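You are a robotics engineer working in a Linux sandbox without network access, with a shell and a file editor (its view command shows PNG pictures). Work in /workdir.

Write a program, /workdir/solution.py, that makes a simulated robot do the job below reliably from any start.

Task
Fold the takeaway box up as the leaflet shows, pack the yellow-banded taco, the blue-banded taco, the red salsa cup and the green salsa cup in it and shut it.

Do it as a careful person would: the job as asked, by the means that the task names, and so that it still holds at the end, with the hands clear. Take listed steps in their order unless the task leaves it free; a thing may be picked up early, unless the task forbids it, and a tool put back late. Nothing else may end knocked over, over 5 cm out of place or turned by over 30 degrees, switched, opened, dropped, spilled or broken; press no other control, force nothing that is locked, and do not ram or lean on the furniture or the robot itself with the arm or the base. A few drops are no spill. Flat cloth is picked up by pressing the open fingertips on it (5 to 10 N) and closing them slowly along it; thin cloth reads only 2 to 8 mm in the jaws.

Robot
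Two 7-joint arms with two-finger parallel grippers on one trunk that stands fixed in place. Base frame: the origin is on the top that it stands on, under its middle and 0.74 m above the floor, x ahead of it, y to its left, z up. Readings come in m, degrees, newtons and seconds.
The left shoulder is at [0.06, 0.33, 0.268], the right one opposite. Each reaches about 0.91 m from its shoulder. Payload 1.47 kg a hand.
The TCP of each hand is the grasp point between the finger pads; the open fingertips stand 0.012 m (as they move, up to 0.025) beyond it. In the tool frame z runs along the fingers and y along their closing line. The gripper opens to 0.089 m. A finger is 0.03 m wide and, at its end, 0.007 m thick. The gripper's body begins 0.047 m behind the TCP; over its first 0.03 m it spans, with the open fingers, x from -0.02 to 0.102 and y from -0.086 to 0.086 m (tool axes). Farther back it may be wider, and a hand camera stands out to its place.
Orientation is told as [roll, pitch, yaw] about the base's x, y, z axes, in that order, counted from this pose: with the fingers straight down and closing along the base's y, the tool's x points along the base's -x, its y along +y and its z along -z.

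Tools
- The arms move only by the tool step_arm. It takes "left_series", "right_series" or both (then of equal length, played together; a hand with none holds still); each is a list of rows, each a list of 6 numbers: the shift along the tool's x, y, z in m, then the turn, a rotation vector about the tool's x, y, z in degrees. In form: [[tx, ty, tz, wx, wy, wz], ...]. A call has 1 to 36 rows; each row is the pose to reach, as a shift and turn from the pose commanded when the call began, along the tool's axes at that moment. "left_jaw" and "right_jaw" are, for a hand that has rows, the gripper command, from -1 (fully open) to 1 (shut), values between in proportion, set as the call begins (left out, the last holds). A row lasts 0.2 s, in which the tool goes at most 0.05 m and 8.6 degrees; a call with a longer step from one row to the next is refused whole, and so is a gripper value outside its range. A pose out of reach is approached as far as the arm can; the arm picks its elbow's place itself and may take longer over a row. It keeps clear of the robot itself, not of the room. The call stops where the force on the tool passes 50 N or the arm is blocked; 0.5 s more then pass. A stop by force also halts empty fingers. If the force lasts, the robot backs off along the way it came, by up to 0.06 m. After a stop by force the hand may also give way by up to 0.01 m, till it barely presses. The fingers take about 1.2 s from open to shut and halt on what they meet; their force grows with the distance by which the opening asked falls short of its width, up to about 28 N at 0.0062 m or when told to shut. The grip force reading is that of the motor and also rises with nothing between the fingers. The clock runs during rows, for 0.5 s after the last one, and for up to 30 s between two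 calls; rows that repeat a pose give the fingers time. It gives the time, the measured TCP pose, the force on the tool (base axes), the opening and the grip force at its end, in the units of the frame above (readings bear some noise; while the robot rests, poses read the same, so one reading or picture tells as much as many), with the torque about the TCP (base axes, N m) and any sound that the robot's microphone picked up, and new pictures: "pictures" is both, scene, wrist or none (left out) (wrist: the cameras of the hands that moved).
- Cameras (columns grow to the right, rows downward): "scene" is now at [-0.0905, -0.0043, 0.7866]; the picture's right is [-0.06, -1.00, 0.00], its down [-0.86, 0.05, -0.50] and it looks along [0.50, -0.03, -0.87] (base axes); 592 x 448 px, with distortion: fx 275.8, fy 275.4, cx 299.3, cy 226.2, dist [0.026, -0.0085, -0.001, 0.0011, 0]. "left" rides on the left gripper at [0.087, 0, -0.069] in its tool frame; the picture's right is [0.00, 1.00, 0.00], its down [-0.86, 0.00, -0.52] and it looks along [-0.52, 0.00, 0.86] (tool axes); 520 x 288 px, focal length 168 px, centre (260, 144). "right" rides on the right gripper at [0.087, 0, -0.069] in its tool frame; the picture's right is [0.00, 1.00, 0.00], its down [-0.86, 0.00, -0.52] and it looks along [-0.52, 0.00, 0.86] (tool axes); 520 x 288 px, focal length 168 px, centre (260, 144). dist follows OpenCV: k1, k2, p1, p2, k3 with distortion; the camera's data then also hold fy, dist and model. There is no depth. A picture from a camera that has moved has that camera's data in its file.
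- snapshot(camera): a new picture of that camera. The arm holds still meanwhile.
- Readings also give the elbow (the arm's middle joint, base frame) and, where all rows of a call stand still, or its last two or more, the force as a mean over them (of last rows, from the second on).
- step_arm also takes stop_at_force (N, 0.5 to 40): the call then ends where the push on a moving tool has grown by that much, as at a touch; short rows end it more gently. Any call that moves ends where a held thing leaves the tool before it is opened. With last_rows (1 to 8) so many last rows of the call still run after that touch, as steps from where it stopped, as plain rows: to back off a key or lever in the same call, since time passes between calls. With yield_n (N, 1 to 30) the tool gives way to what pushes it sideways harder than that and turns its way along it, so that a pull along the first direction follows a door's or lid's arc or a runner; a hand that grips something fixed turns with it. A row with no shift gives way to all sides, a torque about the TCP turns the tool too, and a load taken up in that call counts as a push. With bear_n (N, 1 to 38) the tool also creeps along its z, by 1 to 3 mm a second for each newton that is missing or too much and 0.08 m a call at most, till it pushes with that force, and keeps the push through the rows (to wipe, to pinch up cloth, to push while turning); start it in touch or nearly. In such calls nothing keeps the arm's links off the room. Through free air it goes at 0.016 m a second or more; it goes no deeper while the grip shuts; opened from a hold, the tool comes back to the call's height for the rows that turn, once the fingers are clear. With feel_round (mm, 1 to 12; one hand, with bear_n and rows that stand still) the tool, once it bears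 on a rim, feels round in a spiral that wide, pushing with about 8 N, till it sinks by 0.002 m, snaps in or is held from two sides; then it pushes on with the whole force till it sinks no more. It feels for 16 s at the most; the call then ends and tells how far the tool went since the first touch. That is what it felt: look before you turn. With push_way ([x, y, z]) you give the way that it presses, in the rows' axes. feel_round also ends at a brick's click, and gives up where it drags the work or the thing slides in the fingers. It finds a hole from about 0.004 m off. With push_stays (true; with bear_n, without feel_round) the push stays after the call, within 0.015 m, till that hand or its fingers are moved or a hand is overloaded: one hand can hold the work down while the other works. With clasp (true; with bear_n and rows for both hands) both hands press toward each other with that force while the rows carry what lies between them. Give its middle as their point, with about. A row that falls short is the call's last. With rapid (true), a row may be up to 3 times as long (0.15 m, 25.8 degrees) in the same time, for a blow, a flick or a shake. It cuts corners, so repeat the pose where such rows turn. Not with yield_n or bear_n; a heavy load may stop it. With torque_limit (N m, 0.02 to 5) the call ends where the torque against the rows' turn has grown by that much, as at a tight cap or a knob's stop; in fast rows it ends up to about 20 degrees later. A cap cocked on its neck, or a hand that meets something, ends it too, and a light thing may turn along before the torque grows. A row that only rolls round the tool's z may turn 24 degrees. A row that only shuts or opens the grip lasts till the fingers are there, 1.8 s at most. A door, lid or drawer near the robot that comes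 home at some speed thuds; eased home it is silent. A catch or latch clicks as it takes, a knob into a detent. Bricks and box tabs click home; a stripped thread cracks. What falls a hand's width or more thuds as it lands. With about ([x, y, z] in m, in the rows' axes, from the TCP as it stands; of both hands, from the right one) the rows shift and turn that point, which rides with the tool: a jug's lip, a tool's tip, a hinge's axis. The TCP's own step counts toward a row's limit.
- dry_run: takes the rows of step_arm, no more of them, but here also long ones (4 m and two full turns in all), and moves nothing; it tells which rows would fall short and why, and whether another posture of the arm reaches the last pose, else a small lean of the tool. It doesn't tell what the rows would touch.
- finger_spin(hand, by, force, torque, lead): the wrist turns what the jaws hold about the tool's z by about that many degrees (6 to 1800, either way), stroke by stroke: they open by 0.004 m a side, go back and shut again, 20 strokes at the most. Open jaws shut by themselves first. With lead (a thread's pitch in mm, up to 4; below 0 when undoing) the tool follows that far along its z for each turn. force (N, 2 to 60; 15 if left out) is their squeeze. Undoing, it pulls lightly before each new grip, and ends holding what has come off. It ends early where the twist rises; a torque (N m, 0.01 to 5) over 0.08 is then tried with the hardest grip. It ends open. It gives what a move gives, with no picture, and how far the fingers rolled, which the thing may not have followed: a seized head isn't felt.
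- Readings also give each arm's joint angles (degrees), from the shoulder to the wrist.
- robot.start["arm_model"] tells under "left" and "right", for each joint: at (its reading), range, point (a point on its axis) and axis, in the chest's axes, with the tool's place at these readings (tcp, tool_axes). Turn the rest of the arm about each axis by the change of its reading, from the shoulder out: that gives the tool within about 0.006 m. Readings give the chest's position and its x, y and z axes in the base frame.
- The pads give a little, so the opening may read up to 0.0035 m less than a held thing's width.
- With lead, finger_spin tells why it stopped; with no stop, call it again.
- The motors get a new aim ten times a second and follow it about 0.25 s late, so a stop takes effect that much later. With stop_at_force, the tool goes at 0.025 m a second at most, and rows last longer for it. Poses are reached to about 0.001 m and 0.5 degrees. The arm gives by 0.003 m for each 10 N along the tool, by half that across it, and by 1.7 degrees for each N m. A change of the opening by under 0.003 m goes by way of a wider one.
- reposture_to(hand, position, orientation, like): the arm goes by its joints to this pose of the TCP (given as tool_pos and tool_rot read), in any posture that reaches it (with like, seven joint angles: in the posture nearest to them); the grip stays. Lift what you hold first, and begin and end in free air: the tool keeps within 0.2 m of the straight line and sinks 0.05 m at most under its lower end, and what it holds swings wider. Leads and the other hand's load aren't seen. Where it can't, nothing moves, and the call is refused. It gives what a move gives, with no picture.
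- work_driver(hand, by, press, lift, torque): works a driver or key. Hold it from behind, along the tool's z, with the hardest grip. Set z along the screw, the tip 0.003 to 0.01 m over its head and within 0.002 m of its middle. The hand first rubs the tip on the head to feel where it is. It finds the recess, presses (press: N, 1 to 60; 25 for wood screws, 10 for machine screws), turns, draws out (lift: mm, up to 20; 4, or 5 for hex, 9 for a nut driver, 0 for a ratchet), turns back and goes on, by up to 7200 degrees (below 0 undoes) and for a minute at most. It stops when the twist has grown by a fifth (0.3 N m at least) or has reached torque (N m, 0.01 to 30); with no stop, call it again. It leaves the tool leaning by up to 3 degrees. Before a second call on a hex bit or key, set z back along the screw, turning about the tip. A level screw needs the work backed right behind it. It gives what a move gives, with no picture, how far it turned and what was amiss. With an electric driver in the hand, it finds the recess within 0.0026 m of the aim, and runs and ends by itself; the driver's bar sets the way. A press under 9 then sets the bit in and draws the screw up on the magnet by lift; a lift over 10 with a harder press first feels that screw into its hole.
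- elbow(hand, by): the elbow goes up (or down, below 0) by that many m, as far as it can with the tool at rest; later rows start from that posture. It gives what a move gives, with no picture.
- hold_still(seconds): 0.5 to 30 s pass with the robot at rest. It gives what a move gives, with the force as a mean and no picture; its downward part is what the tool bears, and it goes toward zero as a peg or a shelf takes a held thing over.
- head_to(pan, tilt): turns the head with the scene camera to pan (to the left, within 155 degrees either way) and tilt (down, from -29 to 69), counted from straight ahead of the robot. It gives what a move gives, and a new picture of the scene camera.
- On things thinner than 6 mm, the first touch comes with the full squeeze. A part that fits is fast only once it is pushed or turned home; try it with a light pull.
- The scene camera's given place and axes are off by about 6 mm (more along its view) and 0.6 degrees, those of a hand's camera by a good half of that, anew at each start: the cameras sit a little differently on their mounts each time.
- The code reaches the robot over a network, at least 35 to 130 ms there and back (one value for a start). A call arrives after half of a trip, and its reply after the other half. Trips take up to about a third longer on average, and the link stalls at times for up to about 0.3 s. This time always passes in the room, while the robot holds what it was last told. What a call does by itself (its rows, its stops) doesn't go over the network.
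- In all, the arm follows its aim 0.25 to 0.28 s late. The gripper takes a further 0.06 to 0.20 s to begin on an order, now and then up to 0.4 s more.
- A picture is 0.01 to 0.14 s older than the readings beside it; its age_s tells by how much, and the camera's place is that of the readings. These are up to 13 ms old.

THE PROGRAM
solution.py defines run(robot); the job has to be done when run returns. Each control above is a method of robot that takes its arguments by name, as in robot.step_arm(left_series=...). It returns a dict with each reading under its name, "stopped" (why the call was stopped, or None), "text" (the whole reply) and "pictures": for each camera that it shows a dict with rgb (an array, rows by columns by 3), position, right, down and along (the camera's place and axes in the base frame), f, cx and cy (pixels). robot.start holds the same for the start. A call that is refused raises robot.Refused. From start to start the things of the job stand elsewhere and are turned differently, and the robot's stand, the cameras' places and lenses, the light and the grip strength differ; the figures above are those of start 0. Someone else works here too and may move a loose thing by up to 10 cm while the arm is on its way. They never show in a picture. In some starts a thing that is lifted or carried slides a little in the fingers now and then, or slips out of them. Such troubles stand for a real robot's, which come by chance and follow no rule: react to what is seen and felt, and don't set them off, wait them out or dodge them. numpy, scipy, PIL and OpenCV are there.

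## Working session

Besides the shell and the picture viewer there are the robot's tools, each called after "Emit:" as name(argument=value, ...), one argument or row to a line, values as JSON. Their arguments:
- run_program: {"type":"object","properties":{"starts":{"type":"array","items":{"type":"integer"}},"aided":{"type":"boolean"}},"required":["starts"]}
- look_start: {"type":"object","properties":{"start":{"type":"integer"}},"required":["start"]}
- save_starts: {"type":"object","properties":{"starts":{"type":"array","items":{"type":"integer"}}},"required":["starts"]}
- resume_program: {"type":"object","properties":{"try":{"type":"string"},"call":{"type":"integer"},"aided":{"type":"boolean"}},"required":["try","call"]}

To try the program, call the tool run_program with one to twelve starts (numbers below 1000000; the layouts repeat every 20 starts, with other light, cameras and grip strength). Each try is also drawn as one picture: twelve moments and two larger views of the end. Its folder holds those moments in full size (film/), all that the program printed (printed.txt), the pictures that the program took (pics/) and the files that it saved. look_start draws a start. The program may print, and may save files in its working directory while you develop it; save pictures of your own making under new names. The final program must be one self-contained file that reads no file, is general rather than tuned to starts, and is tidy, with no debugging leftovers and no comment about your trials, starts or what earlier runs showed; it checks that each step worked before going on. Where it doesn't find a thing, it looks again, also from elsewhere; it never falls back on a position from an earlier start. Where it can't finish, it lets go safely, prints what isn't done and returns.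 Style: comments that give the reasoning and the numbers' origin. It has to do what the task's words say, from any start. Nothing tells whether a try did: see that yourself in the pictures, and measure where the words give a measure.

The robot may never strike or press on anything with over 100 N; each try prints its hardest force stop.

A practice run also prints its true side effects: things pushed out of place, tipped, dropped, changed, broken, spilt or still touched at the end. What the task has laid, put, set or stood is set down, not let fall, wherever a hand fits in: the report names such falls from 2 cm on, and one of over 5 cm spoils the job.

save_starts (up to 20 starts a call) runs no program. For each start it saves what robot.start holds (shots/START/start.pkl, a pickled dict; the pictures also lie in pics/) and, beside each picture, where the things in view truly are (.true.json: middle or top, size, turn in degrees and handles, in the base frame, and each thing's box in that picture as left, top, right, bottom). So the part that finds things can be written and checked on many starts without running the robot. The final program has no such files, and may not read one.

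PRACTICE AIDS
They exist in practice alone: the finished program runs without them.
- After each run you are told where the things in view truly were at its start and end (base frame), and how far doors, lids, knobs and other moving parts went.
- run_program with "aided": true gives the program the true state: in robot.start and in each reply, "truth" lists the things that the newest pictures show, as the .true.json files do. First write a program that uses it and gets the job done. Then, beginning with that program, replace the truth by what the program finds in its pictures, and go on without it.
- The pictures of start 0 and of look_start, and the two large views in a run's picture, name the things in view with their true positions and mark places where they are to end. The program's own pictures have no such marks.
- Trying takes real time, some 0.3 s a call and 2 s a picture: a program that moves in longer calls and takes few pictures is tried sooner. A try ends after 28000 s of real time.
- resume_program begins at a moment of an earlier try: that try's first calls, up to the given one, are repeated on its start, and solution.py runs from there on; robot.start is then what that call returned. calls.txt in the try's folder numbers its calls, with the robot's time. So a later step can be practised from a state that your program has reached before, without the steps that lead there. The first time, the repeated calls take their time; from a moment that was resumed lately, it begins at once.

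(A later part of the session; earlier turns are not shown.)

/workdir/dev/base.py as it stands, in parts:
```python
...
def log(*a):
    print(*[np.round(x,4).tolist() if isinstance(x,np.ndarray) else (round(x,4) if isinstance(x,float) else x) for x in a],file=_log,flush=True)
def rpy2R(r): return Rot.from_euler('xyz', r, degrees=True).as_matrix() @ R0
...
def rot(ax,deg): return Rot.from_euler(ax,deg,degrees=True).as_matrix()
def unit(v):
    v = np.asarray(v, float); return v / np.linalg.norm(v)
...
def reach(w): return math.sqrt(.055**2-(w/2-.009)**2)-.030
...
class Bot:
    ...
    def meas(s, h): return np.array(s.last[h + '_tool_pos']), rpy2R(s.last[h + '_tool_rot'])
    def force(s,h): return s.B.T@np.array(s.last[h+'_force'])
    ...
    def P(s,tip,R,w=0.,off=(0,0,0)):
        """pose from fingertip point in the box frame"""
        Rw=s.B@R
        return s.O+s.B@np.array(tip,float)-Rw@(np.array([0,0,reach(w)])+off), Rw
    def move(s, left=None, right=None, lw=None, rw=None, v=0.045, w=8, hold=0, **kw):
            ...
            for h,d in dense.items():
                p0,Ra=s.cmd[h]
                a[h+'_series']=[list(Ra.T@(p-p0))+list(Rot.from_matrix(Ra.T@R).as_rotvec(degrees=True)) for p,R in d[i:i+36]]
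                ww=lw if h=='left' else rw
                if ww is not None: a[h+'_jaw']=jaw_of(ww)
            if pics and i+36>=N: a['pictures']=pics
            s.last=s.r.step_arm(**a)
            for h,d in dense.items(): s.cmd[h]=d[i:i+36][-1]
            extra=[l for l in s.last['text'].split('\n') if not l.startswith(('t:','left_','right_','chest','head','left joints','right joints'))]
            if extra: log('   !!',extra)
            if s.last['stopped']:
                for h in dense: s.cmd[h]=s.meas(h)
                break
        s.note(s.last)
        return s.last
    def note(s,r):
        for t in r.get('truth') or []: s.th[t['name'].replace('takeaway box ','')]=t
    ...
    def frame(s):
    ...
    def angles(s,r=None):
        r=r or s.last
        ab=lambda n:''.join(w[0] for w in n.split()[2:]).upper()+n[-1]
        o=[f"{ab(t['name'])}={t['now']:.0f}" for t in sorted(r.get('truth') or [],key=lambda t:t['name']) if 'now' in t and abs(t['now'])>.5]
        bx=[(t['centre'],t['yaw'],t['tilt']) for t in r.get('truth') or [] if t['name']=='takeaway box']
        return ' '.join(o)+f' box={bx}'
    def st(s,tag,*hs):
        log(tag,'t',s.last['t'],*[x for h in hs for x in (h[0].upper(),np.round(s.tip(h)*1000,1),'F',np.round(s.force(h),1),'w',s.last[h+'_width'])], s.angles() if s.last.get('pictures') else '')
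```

```bash
cd /workdir; R=$(ls -d runs/* | tail -1); cat $R/log.txt
```

```text
frame [0.248, 0.02, 0.0] -3.2397
[[-0.0, -1.0, 0.0], [-0.9659, 0.0, -0.2588], [0.2588, -0.0, -0.9659]]
   !! ['stops so far: 1, the hardest at 70 N', 'stopped in row 4 (left hand): the force on the tool passed its limit at 70 N (the readings are from after the stop); the commanded pose is now the measured one']
hold t 5.6 L [2.4, 89.1, 6.0] F [-0.7, 1.7, 4.4] w 0.0898 
--- narrow side
   !! ['stops so far: 1, the hardest at 70 N']
 132.0 50.0 -> [131.7, -39.6, 49.5] F [-0.0, 0.3, 0.5] 
   !! ['stops so far: 1, the hardest at 70 N']
 132.0 6.0 -> [131.5, -39.4, 4.4] F [-0.7, -0.4, 0.0] 
   !! ['stops so far: 1, the hardest at 70 N']
 132.0 1.0 -> [131.1, -39.1, 0.1] F [-0.7, -0.7, 1.1] 
   !! ['stops so far: 1, the hardest at 70 N']
 123.0 1.0 -> [122.4, -39.1, 1.4] F [0.2, 0.2, 1.2] 
   !! ['stops so far: 1, the hardest at 70 N']
 120.0 1.0 -> [120.6, -40.3, 1.3] F [2.3, -2.3, -0.7] 
   !! ['stops so far: 1, the hardest at 70 N']
 118.0 1.0 -> [119.3, -40.3, 2.1] F [3.1, -2.0, 0.0] 
   !! ['stops so far: 1, the hardest at 70 N']
 118.0 1.9 -> [119.2, -40.2, 2.1] F [3.0, -1.3, -0.3] 
   !! ['stops so far: 1, the hardest at 70 N']
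 117.9 3.8 -> [118.7, -39.9, 3.7] F [1.1, -1.5, 0.0] 
   !! ['stops so far: 1, the hardest at 70 N']
 117.7 5.6 -> [117.9, -40.3, 5.6] F [1.1, -1.1, -0.4] FWl=2 RBEr=1 RFEr=1 ROWl=1 box=[([0.245, 0.019, 0.003], 86.0, 1)]
   !! ['stops so far: 1, the hardest at 70 N']
 117.3 8.4 -> [117.9, -40.1, 8.3] F [2.4, -0.8, -0.1] 
   !! ['stops so far: 1, the hardest at 70 N']
 116.8 11.2 -> [117.0, -40.4, 11.3] F [2.2, -1.1, -1.3] FWl=3 RBEr=2 RFEr=2 ROWl=3 box=[([0.244, 0.019, 0.006], 85.0, 3)]
   !! ['stops so far: 1, the hardest at 70 N']
 115.9 14.9 -> [115.7, -39.3, 14.9] F [0.0, -0.4, -0.4] 
   !! ['stops so far: 1, the hardest at 70 N']
 114.7 18.5 -> [113.9, -39.5, 19.3] F [0.3, 0.2, -0.5] FWl=1 RBEr=1 RFEr=1 box=[([0.244, 0.018, 0.002], 85.0, 0)]
   !! ['stops so far: 1, the hardest at 70 N']
 110.8 27.0 -> [110.3, -40.0, 27.4] F [0.0, -0.4, 0.4] FWl=1 RBEr=1 RFEr=1 box=[([0.244, 0.018, 0.002], 85.0, 0)]
   !! ['stops so far: 1, the hardest at 70 N']
 140.0 40.0 -> [139.2, -39.2, 40.8] F [0.8, 0.2, 0.3] FWl=1 RBEr=1 RFEr=1 RLWg=1 box=[([0.244, 0.018, 0.002], 85.0, 0)]
```

```bash
cd /workdir; sed -i "s/'left joints','right joints'/'left joints','right joints','stops so far'/" dev/base.py; cat dev/base.py > solution.py; cat >> solution.py <<'EOF'
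def run(robot):
    b = Bot(robot); b.note(robot.start); b.frame()
    RL=rot('x',-15)@rpy2R([0,0,90])
    b.move(left=b.P([0,.075,.1],rpy2R([0,0,90]),.089),right=b.P([.14,-.05,.1],rpy2R([0,0,0])),rw=0)
    b.move(left=b.P([0,.075,.012],RL,.089,[-.015,0,0]))
    b.move(left=b.P([0,.075,.000],RL,.089,[-.015,0,0]),v=.003,hold=2); b.st('hold','left')
    def trial(tag,R,w,off,z0):
        log('---',tag)
        off=np.array(off)
        def pt():
            p,Rm=b.meas('right'); return np.round(1000*b.B.T@(p+Rm@(np.array([0,0,reach(b.last['right_width'])])+off)-b.O),1)
        def go(x,z,t='',**k):
            b.move(right=b.P([x,-.03,z],R,w,off),rw=w,**k); log(t,round(x*1000,1),round(z*1000,1),'->',pt(),'F',np.round(b.force('right'),1),b.angles() if 'pictures' in k else '')
        go(.132,.05); go(.132,.006); go(.132,z0,hold=2,v=.003)
        for x in (.123,.120,.118): go(x,z0,hold=3,v=.003)
        for a in (3,6,9,12,16,20,30,40):
            A=math.radians(a); go(.064+.054*math.cos(A),.052*math.sin(A),hold=4,v=.003,**({'pictures':'wrist'} if a in(6,12,20,30,40) else {}))
        go(.14,.04,pictures='wrist')
    trial('narrow side',rpy2R([0,0,0]),0,[.015,0,0],.0005)
EOF
```

```text
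(no output)
```

Emit:
run_program(
  starts=[13],
  aided=true,
)

```text
start 13: the program ran to its end; ended at 30 s after 18 calls; force stops 0; side effects: order box is still touched; picture: runs/009_start13/film.png
truly, at the start (base frame, m): takeaway box middle [0.248, 0.02, 0.002], turned 87.0 degrees; yellow-banded taco middle [0.28, -0.264, 0.014], turned 170.0 degrees; takeaway box inside top [0.244, 0.02, 0.003], turned 87.0 degrees; blue-banded taco middle [0.095, -0.182, 0.014], turned 42.0 degrees; red salsa cup middle [0.234, 0.329, 0.015], turned -84.0 degrees; green salsa cup middle [0.302, 0.304, 0.015], turned -5.0 degrees; takeaway box left front ear middle [0.332, -0.108, 0.002], turned to -0.0 degrees (shut 90.0, open 0.0); takeaway box front wall middle [0.34, 0.015, 0.002], turned to 0.0 degrees (shut 90.0, open 0.0); takeaway box right front ear middle [0.346, 0.138, 0.002], turned to -0.0 degrees (shut 90.0, open 0.0); takeaway box right inner wall middle [0.259, 0.212, 0.002], turned to 0.0 degrees (shut 90.0, open 0.0); takeaway box right wall top middle [0.257, 0.18, 0.002], turned to 0.0 degrees (shut 90.0, open 0.0); takeaway box right outer wall middle [0.255, 0.147, 0.002], turned to 0.0 degrees (shut 90.0, open 0.0); takeaway box left outer wall middle [0.241, -0.107, 0.002], turned to 0.0 degrees (shut 90.0, open 0.0); takeaway box left wall top middle [0.239, -0.139, 0.002], turned to 0.0 degrees (shut 90.0, open 0.0); takeaway box left inner wall middle [0.237, -0.171, 0.002], turned to 0.0 degrees (shut 90.0, open 0.0); takeaway box right back ear middle [0.163, 0.149, 0.002], turned to 0.0 degrees (shut 90.0, open 0.0)
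truly, at the end (base frame, m): takeaway box middle [0.247, 0.019, 0.002], turned 86.0 degrees; yellow-banded taco middle [0.28, -0.264, 0.014], turned 170.0 degrees; takeaway box inside top [0.243, 0.02, 0.003], turned 86.0 degrees; blue-banded taco middle [0.095, -0.182, 0.014], turned 42.0 degrees; red salsa cup middle [0.234, 0.329, 0.015], turned -84.0 degrees; green salsa cup middle [0.302, 0.304, 0.015], turned -5.0 degrees; takeaway box right outer wall middle [0.255, 0.147, 0.002], turned to 0.0 degrees (shut 90.0, open 0.0); takeaway box front wall middle [0.34, 0.013, 0.002], turned to 0.0 degrees (shut 90.0, open 0.0); takeaway box right wall top middle [0.257, 0.179, 0.002], turned to -0.0 degrees (shut 90.0, open 0.0); takeaway box right front ear middle [0.347, 0.137, 0.002], turned to 0.0 degrees (shut 90.0, open 0.0); takeaway box right back ear middle [0.164, 0.148, 0.002], turned to 0.0 degrees (shut 90.0, open 0.0); takeaway box back wall middle [0.154, 0.025, 0.002], turned to 0.0 degrees (shut 90.0, open 0.0); takeaway box right inner wall middle [0.259, 0.211, 0.002], turned to -0.0 degrees (shut 90.0, open 0.0); takeaway box left front ear middle [0.331, -0.11, 0.002], turned to -0.0 degrees (shut 90.0, open 0.0); takeaway box left outer wall middle [0.239, -0.108, 0.002], turned to 0.0 degrees (shut 90.0, open 0.0); takeaway box right lid wing middle [0.068, 0.139, 0.002], turned to 0.0 degrees (shut 90.0, open 0.0)
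truly, parts that move: takeaway box left front ear turns from 90 (shut) to 0 (open) degrees: -0 at the start, -0 to -0 on the way, -0 at the end; takeaway box front wall turns from 90 (shut) to 0 (open) degrees: 0 at the start, 0 to 8 on the way, 0 at the end; takeaway box right front ear turns from 90 (shut) to 0 (open) degrees: -0 at the start, -0 to -0 on the way, 0 at the end; takeaway box right inner wall turns from 90 (shut) to 0 (open) degrees: 0 at the start, 0 to 0 on the way, -0 at the end; takeaway box right wall top turns from 90 (shut) to 0 (open) degrees: 0 at the start, 0 to 0 on the way, -0 at the end; takeaway box right outer wall turns from 90 (shut) to 0 (open) degrees: 0 at the start, 0 to 0 on the way, 0 at the end; takeaway box left outer wall turns from 90 (shut) to 0 (open) degrees: 0 at the start, 0 to 0 on the way, 0 at the end; takeaway box left wall top turns from 90 (shut) to 0 (open) degrees: 0 at the start, 0 to 0 on the way, -0 at the end
```

```bash
cd /workdir; R=$(ls -d runs/* | tail -1); cat $R/log.txt
```

```text
frame [0.248, 0.02, 0.0] -3.2397
hold t 6.0 L [1.7, 59.7, 5.9] F [-3.7, 4.6, 21.7] w 0.0893 
--- narrow side
 132.0 50.0 -> [131.8, -29.9, 48.3] F [0.3, -0.5, -0.3] 
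 132.0 6.0 -> [131.5, -29.3, 4.1] F [1.0, -0.1, 0.1] 
 132.0 0.5 -> [131.9, -29.3, 0.1] F [-0.8, -1.4, 3.7] 
 123.0 0.5 -> [123.0, -29.5, 0.1] F [0.5, -0.4, 0.1] 
 120.0 0.5 -> [121.7, -29.8, 0.7] F [2.3, -0.4, 0.4] 
 118.0 0.5 -> [121.7, -30.0, 1.6] F [4.6, -0.6, 0.6] 
 117.9 2.7 -> [121.5, -30.2, 2.9] F [6.0, -1.4, -1.0] 
 117.7 5.4 -> [121.0, -30.8, 5.3] F [5.2, -1.7, -1.7] FWl=5 box=[([0.248, 0.02, 0.002], 87.0, 0)]
 117.3 8.1 -> [120.5, -30.8, 7.6] F [5.8, -0.9, -0.7] 
 116.8 10.8 -> [120.2, -30.5, 10.0] F [5.2, -0.5, -1.7] FWl=8 box=[([0.247, 0.019, 0.002], 86.0, 0)]
 115.9 14.3 -> [116.1, -30.3, 13.7] F [-0.2, 0.2, -0.1] 
 114.7 17.8 -> [115.1, -30.4, 16.8] F [0.6, 0.3, -0.4]  box=[([0.247, 0.019, 0.002], 86.0, 0)]
 110.8 26.0 -> [111.1, -30.0, 25.7] F [0.1, -0.4, 0.1]  box=[([0.247, 0.019, 0.002], 86.0, 0)]
 105.4 33.4 -> [105.0, -30.0, 32.9] F [0.2, 0.4, -0.4]  box=[([0.247, 0.019, 0.002], 86.0, 0)]
 140.0 40.0 -> [139.8, -29.5, 40.2] F [0.5, 0.4, -1.0]  box=[([0.247, 0.019, 0.002], 86.0, 0)]
```

```bash
cd /workdir; cat dev/base.py > solution.py; cat >> solution.py <<'EOF'
def run(robot):
    b = Bot(robot); b.note(robot.start); b.frame()
    RL=rot('x',-20)@rpy2R([0,0,90]); W=.05
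    b.move(left=b.P([-.025,.075,.1],rpy2R([0,0,90]),W),right=b.P([.14,-.05,.1],rpy2R([0,0,180])),rw=0,lw=W)
    b.move(left=b.P([-.025,.065,.012],RL,W,[-.015,0,0]))
    b.move(left=b.P([-.025,.065,.000],RL,W,[-.015,0,0]),v=.003,hold=2); b.st('hold','left')
    R=rpy2R([0,0,180]); w=0; off=np.array([-.015,0,0]); Y=-.04
    def pt():
        p,Rm=b.meas('right'); return np.round(1000*b.B.T@(p+Rm@(np.array([0,0,reach(b.last['right_width'])])+off)-b.O),1)
    def go(*pts,t='',**k):
        b.move(right=[b.P([x,Y,z],R,w,off) for x,z in pts],rw=w,**k); log(t,np.array(pts[-1])*1000,'->',pt(),'F',np.round(b.force('right'),1),b.angles() if 'pictures' in k else '')
    def arc(a,r=.054,o=0):
        A=math.radians(a); return (.064+r*math.cos(A)+o*math.sin(A),.0015+r*math.sin(A)-o*math.cos(A))
    go((.132,.05),(.132,.006)); go((.132,.0005),hold=2,v=.003)
    go((.118,.0005),v=.004)
    go(*[(arc(a)[0],arc(a)[1]-.001-a*.00008) for a in (8,16,24,32,40)],pictures='wrist')
    go(arc(40,.054,.003),hold=4)
    go(arc(40,.045,.003),hold=4,pictures='wrist')
    for top in (60,90,110,130,150):
        go(*[arc(a,.045,.002) for a in range(40,top+1,10)],hold=5,pictures='wrist',t=f'top {top}')
        go(*[arc(a,.045,.002) for a in range(top,top-40,-10) if a>20],(.125,.02),hold=2,pictures='wrist',t='  rel')
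    go((.125,.02),hold=30,pictures='both',t='  later')
EOF
```

```text
(no output)
```

Emit:
run_program(
  starts=[13],
  aided=true,
)

```text
start 13: the program ran to its end; ended at 52 s after 20 calls; force stops 0; side effects: none; picture: runs/010_start13/film.png
truly, at the start (base frame, m): takeaway box middle [0.248, 0.02, 0.002], turned 87.0 degrees; yellow-banded taco middle [0.28, -0.264, 0.014], turned 170.0 degrees; takeaway box inside top [0.244, 0.02, 0.003], turned 87.0 degrees; blue-banded taco middle [0.095, -0.182, 0.014], turned 42.0 degrees; red salsa cup middle [0.234, 0.329, 0.015], turned -84.0 degrees; green salsa cup middle [0.302, 0.304, 0.015], turned -5.0 degrees; takeaway box left front ear middle [0.332, -0.108, 0.002], turned to -0.0 degrees (shut 90.0, open 0.0); takeaway box front wall middle [0.34, 0.015, 0.002], turned to 0.0 degrees (shut 90.0, open 0.0); takeaway box right front ear middle [0.346, 0.138, 0.002], turned to -0.0 degrees (shut 90.0, open 0.0); takeaway box right inner wall middle [0.259, 0.212, 0.002], turned to 0.0 degrees (shut 90.0, open 0.0); takeaway box right wall top middle [0.257, 0.18, 0.002], turned to 0.0 degrees (shut 90.0, open 0.0); takeaway box right outer wall middle [0.255, 0.147, 0.002], turned to 0.0 degrees (shut 90.0, open 0.0); takeaway box left outer wall middle [0.241, -0.107, 0.002], turned to 0.0 degrees (shut 90.0, open 0.0); takeaway box left wall top middle [0.239, -0.139, 0.002], turned to 0.0 degrees (shut 90.0, open 0.0); takeaway box left inner wall middle [0.237, -0.171, 0.002], turned to 0.0 degrees (shut 90.0, open 0.0); takeaway box right back ear middle [0.163, 0.149, 0.002], turned to 0.0 degrees (shut 90.0, open 0.0)
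truly, at the end (base frame, m): takeaway box middle [0.248, 0.02, 0.002], turned 87.0 degrees; yellow-banded taco middle [0.28, -0.264, 0.014], turned 170.0 degrees; takeaway box inside top [0.244, 0.02, 0.003], turned 87.0 degrees; blue-banded taco middle [0.095, -0.182, 0.014], turned 42.0 degrees; red salsa cup middle [0.234, 0.329, 0.015], turned -84.0 degrees; green salsa cup middle [0.302, 0.304, 0.015], turned -5.0 degrees; takeaway box right outer wall middle [0.255, 0.147, 0.002], turned to 0.0 degrees (shut 90.0, open 0.0); takeaway box right wall top middle [0.257, 0.18, 0.002], turned to 0.0 degrees (shut 90.0, open 0.0); takeaway box right front ear middle [0.346, 0.138, 0.002], turned to -0.0 degrees (shut 90.0, open 0.0); takeaway box right inner wall middle [0.259, 0.212, 0.002], turned to 0.0 degrees (shut 90.0, open 0.0); takeaway box right back ear middle [0.163, 0.149, 0.002], turned to 0.0 degrees (shut 90.0, open 0.0); takeaway box front wall middle [0.34, 0.015, 0.002], turned to 0.0 degrees (shut 90.0, open 0.0); takeaway box back wall middle [0.155, 0.025, 0.002], turned to -0.0 degrees (shut 90.0, open 0.0); takeaway box left front ear middle [0.332, -0.108, 0.002], turned to -0.0 degrees (shut 90.0, open 0.0); takeaway box right lid wing middle [0.068, 0.139, 0.002], turned to 0.0 degrees (shut 90.0, open 0.0); takeaway box left outer wall middle [0.241, -0.107, 0.002], turned to 0.0 degrees (shut 90.0, open 0.0)
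truly, parts that move: takeaway box left front ear turns from 90 (shut) to 0 (open) degrees: -0 at the start, -0 to -0 on the way, -0 at the end; takeaway box front wall turns from 90 (shut) to 0 (open) degrees: 0 at the start, 0 to 0 on the way, 0 at the end; takeaway box right front ear turns from 90 (shut) to 0 (open) degrees: -0 at the start, -0 to -0 on the way, -0 at the end; takeaway box right inner wall turns from 90 (shut) to 0 (open) degrees: 0 at the start, 0 to 0 on the way, 0 at the end; takeaway box right wall top turns from 90 (shut) to 0 (open) degrees: 0 at the start, 0 to 0 on the way, 0 at the end; takeaway box right outer wall turns from 90 (shut) to 0 (open) degrees: 0 at the start, 0 to 0 on the way, 0 at the end; takeaway box left outer wall turns from 90 (shut) to 0 (open) degrees: 0 at the start, 0 to 0 on the way, 0 at the end; takeaway box left wall top turns from 90 (shut) to 0 (open) degrees: 0 at the start, 0 to 0 on the way, 0 at the end
```

```bash
cd /workdir; R=$(ls -d runs/* | tail -1); cat $R/log.txt
```

```text
frame [0.248, 0.02, 0.0] -3.2397
   !! ['right hand out of reach, approached as far as the arm can: row 12 (row 12: joint 7 at its end (1 is at the shoulder); short by 0.006 m and 6.0 degrees)']
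hold t 8.1 L [34.0, 131.9, 90.8] F [-0.7, 0.4, -0.7] w 0.05 
   !! ['right hand out of reach, approached as far as the arm can: row 1 (row 1: joint 7 at its end (1 is at the shoulder); short by 0.023 m and 0.0 degrees)']
 [132.0, 6.0] -> [176.3, -65.2, 176.1] F [0.0, -0.4, 0.1] 
 [132.0, 0.5] -> [176.9, -65.1, 171.4] F [-0.5, -0.3, -0.8] 
 [118.0, 0.5] -> [176.8, -51.5, 170.8] F [-0.5, 0.9, -0.2] 
 [105.3664, 32.0105] -> [176.4, -39.3, 202.3] F [-0.5, 0.4, 0.4]  box=[([0.248, 0.02, 0.002], 87.0, 0)]
 [107.2948, 33.9124] -> [176.5, -41.8, 204.5] F [-0.8, -0.2, 0.2] 
 [100.4004, 28.1273] -> [176.9, -34.5, 199.9] F [-0.8, -0.2, -0.4]  box=[([0.248, 0.02, 0.002], 87.0, 0)]
top 60 [88.2321, 39.4711] -> [177.3, -22.5, 210.7] F [-0.1, 0.5, -0.3]  box=[([0.248, 0.02, 0.002], 87.0, 0)]
  rel [125.0, 20.0] -> [176.4, -59.9, 192.1] F [-0.2, 0.1, 0.1]  box=[([0.248, 0.02, 0.002], 87.0, 0)]
top 90 [66.0, 46.5] -> [177.3, -1.1, 217.6] F [0.2, 0.5, -0.7]  box=[([0.248, 0.02, 0.002], 87.0, 0)]
  rel [125.0, 20.0] -> [175.6, -59.3, 191.0] F [0.8, -0.1, 0.1]  box=[([0.248, 0.02, 0.002], 87.0, 0)]
top 110 [50.4885, 44.4702] -> [177.8, 15.9, 214.9] F [0.2, -0.5, 0.5]  box=[([0.248, 0.02, 0.002], 87.0, 0)]
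  rel [125.0, 20.0] -> [175.2, -60.4, 191.3] F [-0.1, -0.0, -0.6]  box=[([0.248, 0.02, 0.002], 87.0, 0)]
top 130 [36.6066, 37.2576] -> [178.3, 28.6, 208.1] F [-0.2, -0.7, 0.2]  box=[([0.248, 0.02, 0.002], 87.0, 0)]
  rel [125.0, 20.0] -> [176.1, -59.2, 192.5] F [0.7, 0.1, 0.3]  box=[([0.248, 0.02, 0.002], 87.0, 0)]
top 150 [26.0289, 25.7321] -> [177.8, 40.2, 197.0] F [0.8, -0.6, -0.1]  box=[([0.248, 0.02, 0.002], 87.0, 0)]
  rel [125.0, 20.0] -> [177.5, -59.5, 191.5] F [-0.3, 0.8, 0.7]  box=[([0.248, 0.02, 0.002], 87.0, 0)]
  later [125.0, 20.0] -> [177.6, -59.5, 191.5] F [0.2, 0.4, 0.8]  box=[([0.248, 0.02, 0.002], 87.0, 0)]
```

```bash
cd /workdir; sed -i "s/b.move(left=b.P(\[-.025,.075,.1\],rpy2R(\[0,0,90\]),W),right=b.P(\[.14,-.05,.1\],rpy2R(\[0,0,180\])),rw=0,lw=W)/b.move(right=b.P([.16,-.08,.15],rpy2R([0,0,90]))); b.move(left=b.P([-.025,.075,.1],rpy2R([0,0,90]),W),right=b.P([.14,-.05,.1],rpy2R([0,0,180])),rw=0,lw=W)/" solution.py; grep -n "def run" -A4 solution.py
```

```text
86:def run(robot):
87-    b = Bot(robot); b.note(robot.start); b.frame()
88-    RL=rot('x',-20)@rpy2R([0,0,90]); W=.05
89-    b.move(right=b.P([.16,-.08,.15],rpy2R([0,0,90]))); b.move(left=b.P([-.025,.075,.1],rpy2R([0,0,90]),W),right=b.P([.14,-.05,.1],rpy2R([0,0,180])),rw=0,lw=W)
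90-    b.move(left=b.P([-.025,.065,.012],RL,W,[-.015,0,0]))
```

Emit:
run_program(
  starts=[13],
  aided=true,
)

```text
start 13: the program ran to its end; ended at 54 s after 21 calls; force stops 0; side effects: none; picture: runs/011_start13/film.png
truly, at the start (base frame, m): takeaway box middle [0.248, 0.02, 0.002], turned 87.0 degrees; yellow-banded taco middle [0.28, -0.264, 0.014], turned 170.0 degrees; takeaway box inside top [0.244, 0.02, 0.003], turned 87.0 degrees; blue-banded taco middle [0.095, -0.182, 0.014], turned 42.0 degrees; red salsa cup middle [0.234, 0.329, 0.015], turned -84.0 degrees; green salsa cup middle [0.302, 0.304, 0.015], turned -5.0 degrees; takeaway box left front ear middle [0.332, -0.108, 0.002], turned to -0.0 degrees (shut 90.0, open 0.0); takeaway box front wall middle [0.34, 0.015, 0.002], turned to 0.0 degrees (shut 90.0, open 0.0); takeaway box right front ear middle [0.346, 0.138, 0.002], turned to -0.0 degrees (shut 90.0, open 0.0); takeaway box right inner wall middle [0.259, 0.212, 0.002], turned to 0.0 degrees (shut 90.0, open 0.0); takeaway box right wall top middle [0.257, 0.18, 0.002], turned to 0.0 degrees (shut 90.0, open 0.0); takeaway box right outer wall middle [0.255, 0.147, 0.002], turned to 0.0 degrees (shut 90.0, open 0.0); takeaway box left outer wall middle [0.241, -0.107, 0.002], turned to 0.0 degrees (shut 90.0, open 0.0); takeaway box left wall top middle [0.239, -0.139, 0.002], turned to 0.0 degrees (shut 90.0, open 0.0); takeaway box left inner wall middle [0.237, -0.171, 0.002], turned to 0.0 degrees (shut 90.0, open 0.0); takeaway box right back ear middle [0.163, 0.149, 0.002], turned to 0.0 degrees (shut 90.0, open 0.0)
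truly, at the end (base frame, m): takeaway box middle [0.248, 0.02, 0.002], turned 87.0 degrees; yellow-banded taco middle [0.28, -0.264, 0.014], turned 170.0 degrees; takeaway box inside top [0.244, 0.02, 0.003], turned 87.0 degrees; blue-banded taco middle [0.095, -0.182, 0.014], turned 42.0 degrees; red salsa cup middle [0.234, 0.329, 0.015], turned -84.0 degrees; green salsa cup middle [0.302, 0.304, 0.015], turned -5.0 degrees; takeaway box left front ear middle [0.332, -0.108, 0.002], turned to -0.0 degrees (shut 90.0, open 0.0); takeaway box front wall middle [0.34, 0.015, 0.002], turned to 0.0 degrees (shut 90.0, open 0.0); takeaway box right front ear middle [0.346, 0.138, 0.002], turned to -0.0 degrees (shut 90.0, open 0.0); takeaway box right inner wall middle [0.259, 0.212, 0.002], turned to 0.0 degrees (shut 90.0, open 0.0); takeaway box right wall top middle [0.257, 0.18, 0.002], turned to 0.0 degrees (shut 90.0, open 0.0); takeaway box right outer wall middle [0.255, 0.147, 0.002], turned to 0.0 degrees (shut 90.0, open 0.0); takeaway box left outer wall middle [0.241, -0.107, 0.002], turned to 0.0 degrees (shut 90.0, open 0.0); takeaway box left wall top middle [0.239, -0.139, 0.002], turned to 0.0 degrees (shut 90.0, open 0.0); takeaway box left inner wall middle [0.237, -0.171, 0.002], turned to 0.0 degrees (shut 90.0, open 0.0); takeaway box right back ear middle [0.163, 0.149, 0.002], turned to 0.0 degrees (shut 90.0, open 0.0)
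truly, parts that move: takeaway box left front ear turns from 90 (shut) to 0 (open) degrees: -0 at the start, -0 to -0 on the way, -0 at the end; takeaway box front wall turns from 90 (shut) to 0 (open) degrees: 0 at the start, 0 to 0 on the way, 0 at the end; takeaway box right front ear turns from 90 (shut) to 0 (open) degrees: -0 at the start, -0 to -0 on the way, -0 at the end; takeaway box right inner wall turns from 90 (shut) to 0 (open) degrees: 0 at the start, 0 to 0 on the way, 0 at the end; takeaway box right wall top turns from 90 (shut) to 0 (open) degrees: 0 at the start, 0 to 0 on the way, 0 at the end; takeaway box right outer wall turns from 90 (shut) to 0 (open) degrees: 0 at the start, 0 to 0 on the way, 0 at the end; takeaway box left outer wall turns from 90 (shut) to 0 (open) degrees: 0 at the start, 0 to 0 on the way, 0 at the end; takeaway box left wall top turns from 90 (shut) to 0 (open) degrees: 0 at the start, 0 to 0 on the way, 0 at the end
```

```bash
cd /workdir; R=$(ls -d runs/* | tail -1); cat $R/log.txt
```

```text
frame [0.248, 0.02, 0.0] -3.2397
   !! ['right hand out of reach, approached as far as the arm can: row 1 (row 1: joint 7 at its end (1 is at the shoulder); short by 0.005 m and 7.0 degrees)']
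hold t 9.3 L [96.4, 212.7, 168.7] F [-0.2, 0.1, 0.6] w 0.0502 
   !! ['right hand out of reach, approached as far as the arm can: row 1 (row 1: joint 7 at its end (1 is at the shoulder); short by 0.02 m and 0.0 degrees)']
 [132.0, 6.0] -> [160.7, -66.5, 143.8] F [0.8, -0.2, -0.5] 
 [132.0, 0.5] -> [161.2, -66.0, 138.3] F [-0.1, -0.6, -0.4] 
 [118.0, 0.5] -> [160.6, -52.0, 138.9] F [-0.0, 0.5, 0.8] 
 [105.3664, 32.0105] -> [161.2, -40.0, 170.9] F [0.3, -1.7, 0.0]  box=[([0.248, 0.02, 0.002], 87.0, 0)]
 [107.2948, 33.9124] -> [161.3, -41.8, 173.3] F [0.4, -0.2, -0.8] 
 [100.4004, 28.1273] -> [160.6, -34.5, 166.8] F [0.4, -0.5, 0.6]  box=[([0.248, 0.02, 0.002], 87.0, 0)]
top 60 [88.2321, 39.4711] -> [160.2, -22.4, 178.1] F [-0.2, 0.4, 0.4]  box=[([0.248, 0.02, 0.002], 87.0, 0)]
  rel [125.0, 20.0] -> [160.4, -59.3, 158.7] F [0.5, -0.3, -0.9]  box=[([0.248, 0.02, 0.002], 87.0, 0)]
top 90 [66.0, 46.5] -> [160.7, -0.3, 185.6] F [-0.1, -0.2, -0.4]  box=[([0.248, 0.02, 0.002], 87.0, 0)]
  rel [125.0, 20.0] -> [159.3, -58.0, 160.2] F [-0.0, 0.6, -0.2]  box=[([0.248, 0.02, 0.002], 87.0, 0)]
top 110 [50.4885, 44.4702] -> [160.0, 14.9, 183.3] F [-0.4, -0.3, 0.2]  box=[([0.248, 0.02, 0.002], 87.0, 0)]
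  rel [125.0, 20.0] -> [160.7, -58.8, 158.7] F [0.6, 0.2, -0.5]  box=[([0.248, 0.02, 0.002], 87.0, 0)]
top 130 [36.6066, 37.2576] -> [160.1, 29.0, 175.8] F [-0.1, -0.7, -0.3]  box=[([0.248, 0.02, 0.002], 87.0, 0)]
  rel [125.0, 20.0] -> [159.6, -60.6, 157.9] F [-0.8, -0.2, 0.6]  box=[([0.248, 0.02, 0.002], 87.0, 0)]
top 150 [26.0289, 25.7321] -> [160.4, 39.8, 164.1] F [-0.2, 0.4, -0.1]  box=[([0.248, 0.02, 0.002], 87.0, 0)]
  rel [125.0, 20.0] -> [159.0, -59.8, 159.0] F [1.0, 0.2, -0.2]  box=[([0.248, 0.02, 0.002], 87.0, 0)]
  later [125.0, 20.0] -> [159.1, -59.6, 159.0] F [-0.5, -0.0, 0.1]  box=[([0.248, 0.02, 0.002], 87.0, 0)]
```

```bash
cd /workdir; cat >> dev/base.py <<'EOF'
class Kin:
    def __init__(s, start, h):
        m=start['arm_model'][h]; C=np.array(start['chest axes']).T; c=np.array(start['chest position'])
        s.at=np.radians(m['at']); s.lo,s.hi=np.radians(m['range']).T
        s.pt=np.array(m['point'])@C.T+c; s.ax=np.array([unit(C@a) for a in m['axis']])
        s.tcp=C@m['tcp']+c; s.Rt=Rot.from_matrix(C@np.array(m['tool_axes']).T).as_matrix()
    def fk(s,q):
        R=np.eye(3); t=np.zeros(3); pts=[]; axs=[]
        steps=Rot.from_rotvec(s.ax*(q-s.at)[:,None]).as_matrix()
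        for p,a,S in zip(s.pt,s.ax,steps):
            pts.append(R@p+t); axs.append(R@a); t=t+R@(p-S@p); R=R@S
        return R@s.tcp+t,R@s.Rt,np.array(pts),np.array(axs)
    def track(s,q,pose,pull=None,n=60):
        q=q.copy()
        for i in range(n):
            p,R,pts,axs=s.fk(q)
            e=np.r_[pose[0]-p,.3*Rot.from_matrix(pose[1]@R.T).as_rotvec()]
            J=np.vstack([np.cross(axs,p-pts).T,.3*axs.T]); Ji=J.T@np.linalg.inv(J@J.T+1e-5*np.eye(6))
            d=Ji@e
            if pull is not None: d=d+.5*(np.eye(7)-Ji@J)@(pull-q)*np.array([1,1,1,1,1,1,1])
            m=np.abs(d).max(); q+=d*min(1,.2/max(m,1e-9))
            if m<1e-4: break
        return q
def turn(b,h,pose,**kw):
    """go to the pose, turning the way round that keeps joint 7 in range"""
    k=Kin(b.r.start,h); q=np.radians(b.last[h+'_joint angles']); p0,Ra=b.cmd[h]
    D=Ra.T@pose[1]; z=D[:,2]; ax=np.cross([0,0,1],z); n=np.linalg.norm(ax)
    sw=ax/n*math.atan2(n,z[2]) if n>1e-9 else np.zeros(3)
    tw=Rot.from_matrix(Rot.from_rotvec(sw).as_matrix().T@D).as_rotvec()[2]
    best=None
    for t in (tw,tw-2*math.pi*np.sign(tw)):
        path=[(p0+(pose[0]-p0)*f,Ra@Rot.from_rotvec(sw*f).as_matrix()@Rot.from_rotvec([0,0,t*f]).as_matrix()) for f in np.linspace(0,1,2+int(abs(t)/.5))[1:]]
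        qq=q
        for P in path: qq=k.track(qq,P)
        c=max(0,abs(qq[6])-math.radians(168))*100+abs(t)
        if best is None or c<best[0]: best=(c,path,qq)
    r=b.move(**{h:best[1]},**kw); log('turn',h,'pred',np.degrees(best[2]).round(),'got',r[h+'_joint angles'])
    return r
EOF
python3 - <<'EOF'
s=open('/workdir/solution.py').read()
s=s[s.index('def run'):]
s=s.replace("b.move(right=b.P([.16,-.08,.15],rpy2R([0,0,90]))); b.move(left=b.P([-.025,.075,.1],rpy2R([0,0,90]),W),right=b.P([.14,-.05,.1],rpy2R([0,0,180])),rw=0,lw=W)","turn(b,'right',b.P([.14,-.05,.1],rpy2R([0,0,180])),rw=0); turn(b,'left',b.P([-.025,.075,.1],rpy2R([0,0,90]),W),lw=W)")
open('/workdir/solution.py','w').write(open('/workdir/dev/base.py').read()+s)
EOF
```

```text
(no output)
```

Emit:
run_program(
  starts=[13],
  aided=true,
)

```text
start 13: the program ran to its end; ended at 57 s after 21 calls; force stops 0; side effects: order box is still touched; picture: runs/012_start13/film.png
truly, at the start (base frame, m): takeaway box middle [0.248, 0.02, 0.002], turned 87.0 degrees; yellow-banded taco middle [0.28, -0.264, 0.014], turned 170.0 degrees; takeaway box inside top [0.244, 0.02, 0.003], turned 87.0 degrees; blue-banded taco middle [0.095, -0.182, 0.014], turned 42.0 degrees; red salsa cup middle [0.234, 0.329, 0.015], turned -84.0 degrees; green salsa cup middle [0.302, 0.304, 0.015], turned -5.0 degrees; takeaway box left front ear middle [0.332, -0.108, 0.002], turned to -0.0 degrees (shut 90.0, open 0.0); takeaway box front wall middle [0.34, 0.015, 0.002], turned to 0.0 degrees (shut 90.0, open 0.0); takeaway box right front ear middle [0.346, 0.138, 0.002], turned to -0.0 degrees (shut 90.0, open 0.0); takeaway box right inner wall middle [0.259, 0.212, 0.002],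 turned to 0.0 degrees (shut 90.0, open 0.0); takeaway box right wall top middle [0.257, 0.18, 0.002], turned to 0.0 degrees (shut 90.0, open 0.0); takeaway box right outer wall middle [0.255, 0.147, 0.002], turned to 0.0 degrees (shut 90.0, open 0.0); takeaway box left outer wall middle [0.241, -0.107, 0.002], turned to 0.0 degrees (shut 90.0, open 0.0); takeaway box left wall top middle [0.239, -0.139, 0.002], turned to 0.0 degrees (shut 90.0, open 0.0); takeaway box left inner wall middle [0.237, -0.171, 0.002], turned to 0.0 degrees (shut 90.0, open 0.0); takeaway box right back ear middle [0.163, 0.149, 0.002], turned to 0.0 degrees (shut 90.0, open 0.0)
truly, at the end (base frame, m): takeaway box middle [0.246, 0.018, 0.002], turned 86.0 degrees; yellow-banded taco middle [0.28, -0.264, 0.014], turned 170.0 degrees; takeaway box inside top [0.242, 0.019, 0.003], turned 86.0 degrees; blue-banded taco middle [0.095, -0.182, 0.014], turned 42.0 degrees; red salsa cup middle [0.234, 0.329, 0.015], turned -84.0 degrees; green salsa cup middle [0.302, 0.304, 0.015], turned -5.0 degrees; takeaway box front wall middle [0.339, 0.011, 0.002], turned to -0.0 degrees (shut 90.0, open 0.0); takeaway box right outer wall middle [0.256, 0.145, 0.002], turned to 0.0 degrees (shut 90.0, open 0.0); takeaway box back wall middle [0.153, 0.025, 0.002], turned to 0.0 degrees (shut 90.0, open 0.0); takeaway box right back ear middle [0.164, 0.148, 0.002], turned to 0.0 degrees (shut 90.0, open 0.0); takeaway box right wall top middle [0.258, 0.178, 0.002], turned to -0.0 degrees (shut 90.0, open 0.0); takeaway box left front ear middle [0.329, -0.112, 0.002], turned to 0.0 degrees (shut 90.0, open 0.0); takeaway box right front ear middle [0.347, 0.135, 0.002], turned to 0.0 degrees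 (shut 90.0, open 0.0); takeaway box right inner wall middle [0.261, 0.209, 0.002], turned to -0.0 degrees (shut 90.0, open 0.0); takeaway box right lid wing middle [0.069, 0.14, 0.002], turned to 0.0 degrees (shut 90.0, open 0.0); takeaway box lid middle [0.062, 0.032, 0.002], turned to -0.0 degrees (shut 90.0, open 0.0)
truly, parts that move: takeaway box left front ear turns from 90 (shut) to 0 (open) degrees: -0 at the start, -0 to -0 on the way, 0 at the end; takeaway box front wall turns from 90 (shut) to 0 (open) degrees: 0 at the start, 0 to 0 on the way, -0 at the end; takeaway box right front ear turns from 90 (shut) to 0 (open) degrees: -0 at the start, -0 to -0 on the way, 0 at the end; takeaway box right inner wall turns from 90 (shut) to 0 (open) degrees: 0 at the start, 0 to 0 on the way, -0 at the end; takeaway box right wall top turns from 90 (shut) to 0 (open) degrees: 0 at the start, 0 to 0 on the way, -0 at the end; takeaway box right outer wall turns from 90 (shut) to 0 (open) degrees: 0 at the start, 0 to 0 on the way, 0 at the end; takeaway box left outer wall turns from 90 (shut) to 0 (open) degrees: 0 at the start, 0 to 0 on the way, 0 at the end; takeaway box left wall top turns from 90 (shut) to 0 (open) degrees: 0 at the start, 0 to 0 on the way, -0 at the end
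```

```bash
cd /workdir; R=$(ls -d runs/* | tail -1); cat $R/log.txt
```

```text
frame [0.248, 0.02, 0.0] -3.2397
turn right pred [32.0, 2.0, 10.0, 133.0, -1.0, 45.0, 46.0] got [31.0, 2.5, 11.1, 132.7, -0.8, 45.1, 46.0]
turn left pred [71.0, -29.0, -18.0, 161.0, -12.0, 47.0, -30.0] got [69.8, -28.5, -16.6, 161.4, -11.1, 46.8, -30.4]
hold t 13.2 L [-25.3, 51.8, 7.6] F [-3.6, 4.3, 20.4] w 0.0522 
 [132.0, 6.0] -> [133.0, -39.1, 5.5] F [-0.7, 0.8, -0.5] 
 [132.0, 0.5] -> [132.8, -39.9, 0.1] F [-0.7, -0.6, 2.6] 
 [118.0, 0.5] -> [121.6, -40.5, 0.2] F [7.2, -2.3, 1.4] 
 [105.3664, 32.0105] -> [104.2, -40.3, 30.3] F [0.1, 0.0, -0.4]  box=[([0.246, 0.018, 0.002], 86.0, 0)]
 [107.2948, 33.9124] -> [106.5, -39.9, 33.1] F [0.2, 0.4, 0.3] 
 [100.4004, 28.1273] -> [100.5, -40.2, 29.0] F [-0.1, 0.5, -0.3]  box=[([0.246, 0.018, 0.002], 86.0, 0)]
top 60 [88.2321, 39.4711] -> [88.7, -40.2, 39.7] F [-0.1, 0.7, 1.0]  box=[([0.246, 0.018, 0.002], 86.0, 0)]
  rel [125.0, 20.0] -> [124.4, -40.7, 20.0] F [0.3, -0.4, -0.3]  box=[([0.246, 0.018, 0.002], 86.0, 0)]
top 90 [66.0, 46.5] -> [65.9, -40.7, 46.5] F [-0.1, 0.2, 0.0]  box=[([0.246, 0.018, 0.002], 86.0, 0)]
  rel [125.0, 20.0] -> [124.2, -40.2, 19.4] F [-0.5, 0.5, 0.4]  box=[([0.246, 0.018, 0.002], 86.0, 0)]
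top 110 [50.4885, 44.4702] -> [50.8, -39.7, 44.0] F [-0.2, 0.2, -0.1]  box=[([0.246, 0.018, 0.002], 86.0, 0)]
  rel [125.0, 20.0] -> [124.6, -41.5, 20.2] F [0.4, -0.5, 0.7]  box=[([0.246, 0.018, 0.002], 86.0, 0)]
top 130 [36.6066, 37.2576] -> [36.7, -40.3, 37.3] F [-1.2, 0.2, -1.1]  box=[([0.246, 0.018, 0.002], 86.0, 0)]
  rel [125.0, 20.0] -> [124.6, -40.0, 20.7] F [0.4, 0.0, 0.4]  box=[([0.246, 0.018, 0.002], 86.0, 0)]
top 150 [26.0289, 25.7321] -> [25.9, -39.1, 25.8] F [-0.3, -0.1, 0.7]  box=[([0.246, 0.018, 0.002], 86.0, 0)]
  rel [125.0, 20.0] -> [126.4, -40.3, 19.7] F [0.1, -0.4, -0.1]  box=[([0.246, 0.018, 0.002], 86.0, 0)]
  later [125.0, 20.0] -> [126.1, -40.3, 19.7] F [-0.6, 0.6, 0.2]  box=[([0.246, 0.018, 0.002], 86.0, 0)]
```

```bash
cd /workdir; cat dev/base.py > solution.py; cat >> solution.py <<'EOF'
def run(robot):
    b = Bot(robot); b.note(robot.start); b.frame()
    RL=rpy2R([0,0,0]); W=.089
    turn(b,'right',b.P([.14,-.0,.1],rpy2R([0,0,180])),rw=0); turn(b,'left',b.P([-.04,0,.1],RL,W),lw=W)
    b.move(left=b.P([-.04,0,.012],RL,W))
    b.move(left=b.P([-.04,0,-.001],RL,W),v=.003,hold=2); b.st('hold','left')
    R=rpy2R([0,0,180]); w=0; off=np.array([-.015,0,0]); Y=-.025
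    def pt():
        p,Rm=b.meas('right'); return np.round(1000*b.B.T@(p+Rm@(np.array([0,0,reach(b.last['right_width'])])+off)-b.O),1)
    def go(*pts,t='',**k):
        b.move(right=[b.P([x,Y,z],R,w,off) for x,z in pts],rw=w,**k); log(t,np.array(pts[-1])*1000,'->',pt(),'F',np.round(b.force('right'),1),b.angles() if 'pictures' in k else '')
    def arc(a,r=.054,o=0):
        A=math.radians(a); return (.064+r*math.cos(A)+o*math.sin(A),.0015+r*math.sin(A)-o*math.cos(A))
    go((.132,.05),(.132,.006)); go((.132,.0005),hold=5,v=.003)
    go((.115,.0005),v=.004,hold=5)
    for a in (4,8,12,16,22,30,40):
        go(arc(a,.051,.002),v=.002,hold=5,pictures='wrist')
    go(arc(40,.045,.003),hold=4,pictures='wrist')
    for top in (60,90,110,130):
        go(*[arc(a,.045,.002) for a in range(40,top+1,10)],hold=5,pictures='wrist',t=f'top {top}')
        if abs(b.th['front wall']['now'])<3: break
        go(*[arc(a,.045,.002) for a in range(top,top-40,-10) if a>20],(.125,.015),hold=2,pictures='wrist',t='  rel')
    go((.125,.015),hold=30,pictures='both',t='  later')
EOF
```

```text
(no output)
```

Emit:
run_program(
  starts=[13],
  aided=true,
)

```text
start 13: the program ran to its end; ended at 45 s after 17 calls; force stops 0; side effects: order box is still touched; picture: runs/013_start13/film.png
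truly, at the start (base frame, m): takeaway box middle [0.248, 0.02, 0.002], turned 87.0 degrees; yellow-banded taco middle [0.28, -0.264, 0.014], turned 170.0 degrees; takeaway box inside top [0.244, 0.02, 0.003], turned 87.0 degrees; blue-banded taco middle [0.095, -0.182, 0.014], turned 42.0 degrees; red salsa cup middle [0.234, 0.329, 0.015], turned -84.0 degrees; green salsa cup middle [0.302, 0.304, 0.015], turned -5.0 degrees; takeaway box left front ear middle [0.332, -0.108, 0.002], turned to -0.0 degrees (shut 90.0, open 0.0); takeaway box front wall middle [0.34, 0.015, 0.002], turned to 0.0 degrees (shut 90.0, open 0.0); takeaway box right front ear middle [0.346, 0.138, 0.002], turned to -0.0 degrees (shut 90.0, open 0.0); takeaway box right inner wall middle [0.259, 0.212, 0.002], turned to 0.0 degrees (shut 90.0, open 0.0); takeaway box right wall top middle [0.257, 0.18, 0.002], turned to 0.0 degrees (shut 90.0, open 0.0); takeaway box right outer wall middle [0.255, 0.147, 0.002], turned to 0.0 degrees (shut 90.0, open 0.0); takeaway box left outer wall middle [0.241, -0.107, 0.002], turned to 0.0 degrees (shut 90.0, open 0.0); takeaway box left wall top middle [0.239, -0.139, 0.002], turned to 0.0 degrees (shut 90.0, open 0.0); takeaway box left inner wall middle [0.237, -0.171, 0.002], turned to 0.0 degrees (shut 90.0, open 0.0); takeaway box right back ear middle [0.163, 0.149, 0.002], turned to 0.0 degrees (shut 90.0, open 0.0)
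truly, at the end (base frame, m): takeaway box middle [0.246, 0.019, 0.002], turned 86.0 degrees; yellow-banded taco middle [0.28, -0.264, 0.014], turned 170.0 degrees; blue-banded taco middle [0.095, -0.182, 0.014], turned 42.0 degrees; red salsa cup middle [0.234, 0.329, 0.015], turned -84.0 degrees; green salsa cup middle [0.302, 0.304, 0.015], turned -5.0 degrees; takeaway box back wall middle [0.153, 0.025, 0.002], turned to 0.0 degrees (shut 90.0, open 0.0); takeaway box front wall middle [0.339, 0.012, 0.003], turned to 2.8 degrees (shut 90.0, open 0.0); takeaway box left front ear middle [0.329, -0.111, 0.003], turned to -0.0 degrees (shut 90.0, open 0.0); takeaway box right outer wall middle [0.255, 0.146, 0.002], turned to 0.2 degrees (shut 90.0, open 0.0); takeaway box left outer wall middle [0.237, -0.108, 0.002], turned to 0.1 degrees (shut 90.0, open 0.0); takeaway box right back ear middle [0.164, 0.148, 0.002], turned to 0.0 degrees (shut 90.0, open 0.0); takeaway box left back ear middle [0.146, -0.098, 0.002], turned to 0.0 degrees (shut 90.0, open 0.0); takeaway box lid middle [0.062, 0.032, 0.002], turned to -0.0 degrees (shut 90.0, open 0.0); takeaway box right front ear middle [0.347, 0.135, 0.003], turned to 0.0 degrees (shut 90.0, open 0.0); takeaway box right wall top middle [0.258, 0.178, 0.002], turned to -0.0 degrees (shut 90.0, open 0.0); takeaway box left wall top middle [0.235, -0.141, 0.002], turned to -0.0 degrees (shut 90.0, open 0.0)
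truly, parts that move: takeaway box left front ear turns from 90 (shut) to 0 (open) degrees: -0 at the start, -0 to -0 on the way, -0 at the end; takeaway box front wall turns from 90 (shut) to 0 (open) degrees: 0 at the start, 0 to 15.4 on the way, 2.8 at the end; takeaway box right front ear turns from 90 (shut) to 0 (open) degrees: -0 at the start, -0 to -0 on the way, 0 at the end; takeaway box right inner wall turns from 90 (shut) to 0 (open) degrees: 0 at the start, 0 to 0 on the way, 0 at the end; takeaway box right wall top turns from 90 (shut) to 0 (open) degrees: 0 at the start, 0 to 0 on the way, -0 at the end; takeaway box right outer wall turns from 90 (shut) to 0 (open) degrees: 0 at the start, 0 to 0.3 on the way, 0.2 at the end; takeaway box left outer wall turns from 90 (shut) to 0 (open) degrees: 0 at the start, 0 to 0.1 on the way, 0.1 at the end; takeaway box left wall top turns from 90 (shut) to 0 (open) degrees: 0 at the start, 0 to 0 on the way, -0 at the end
```

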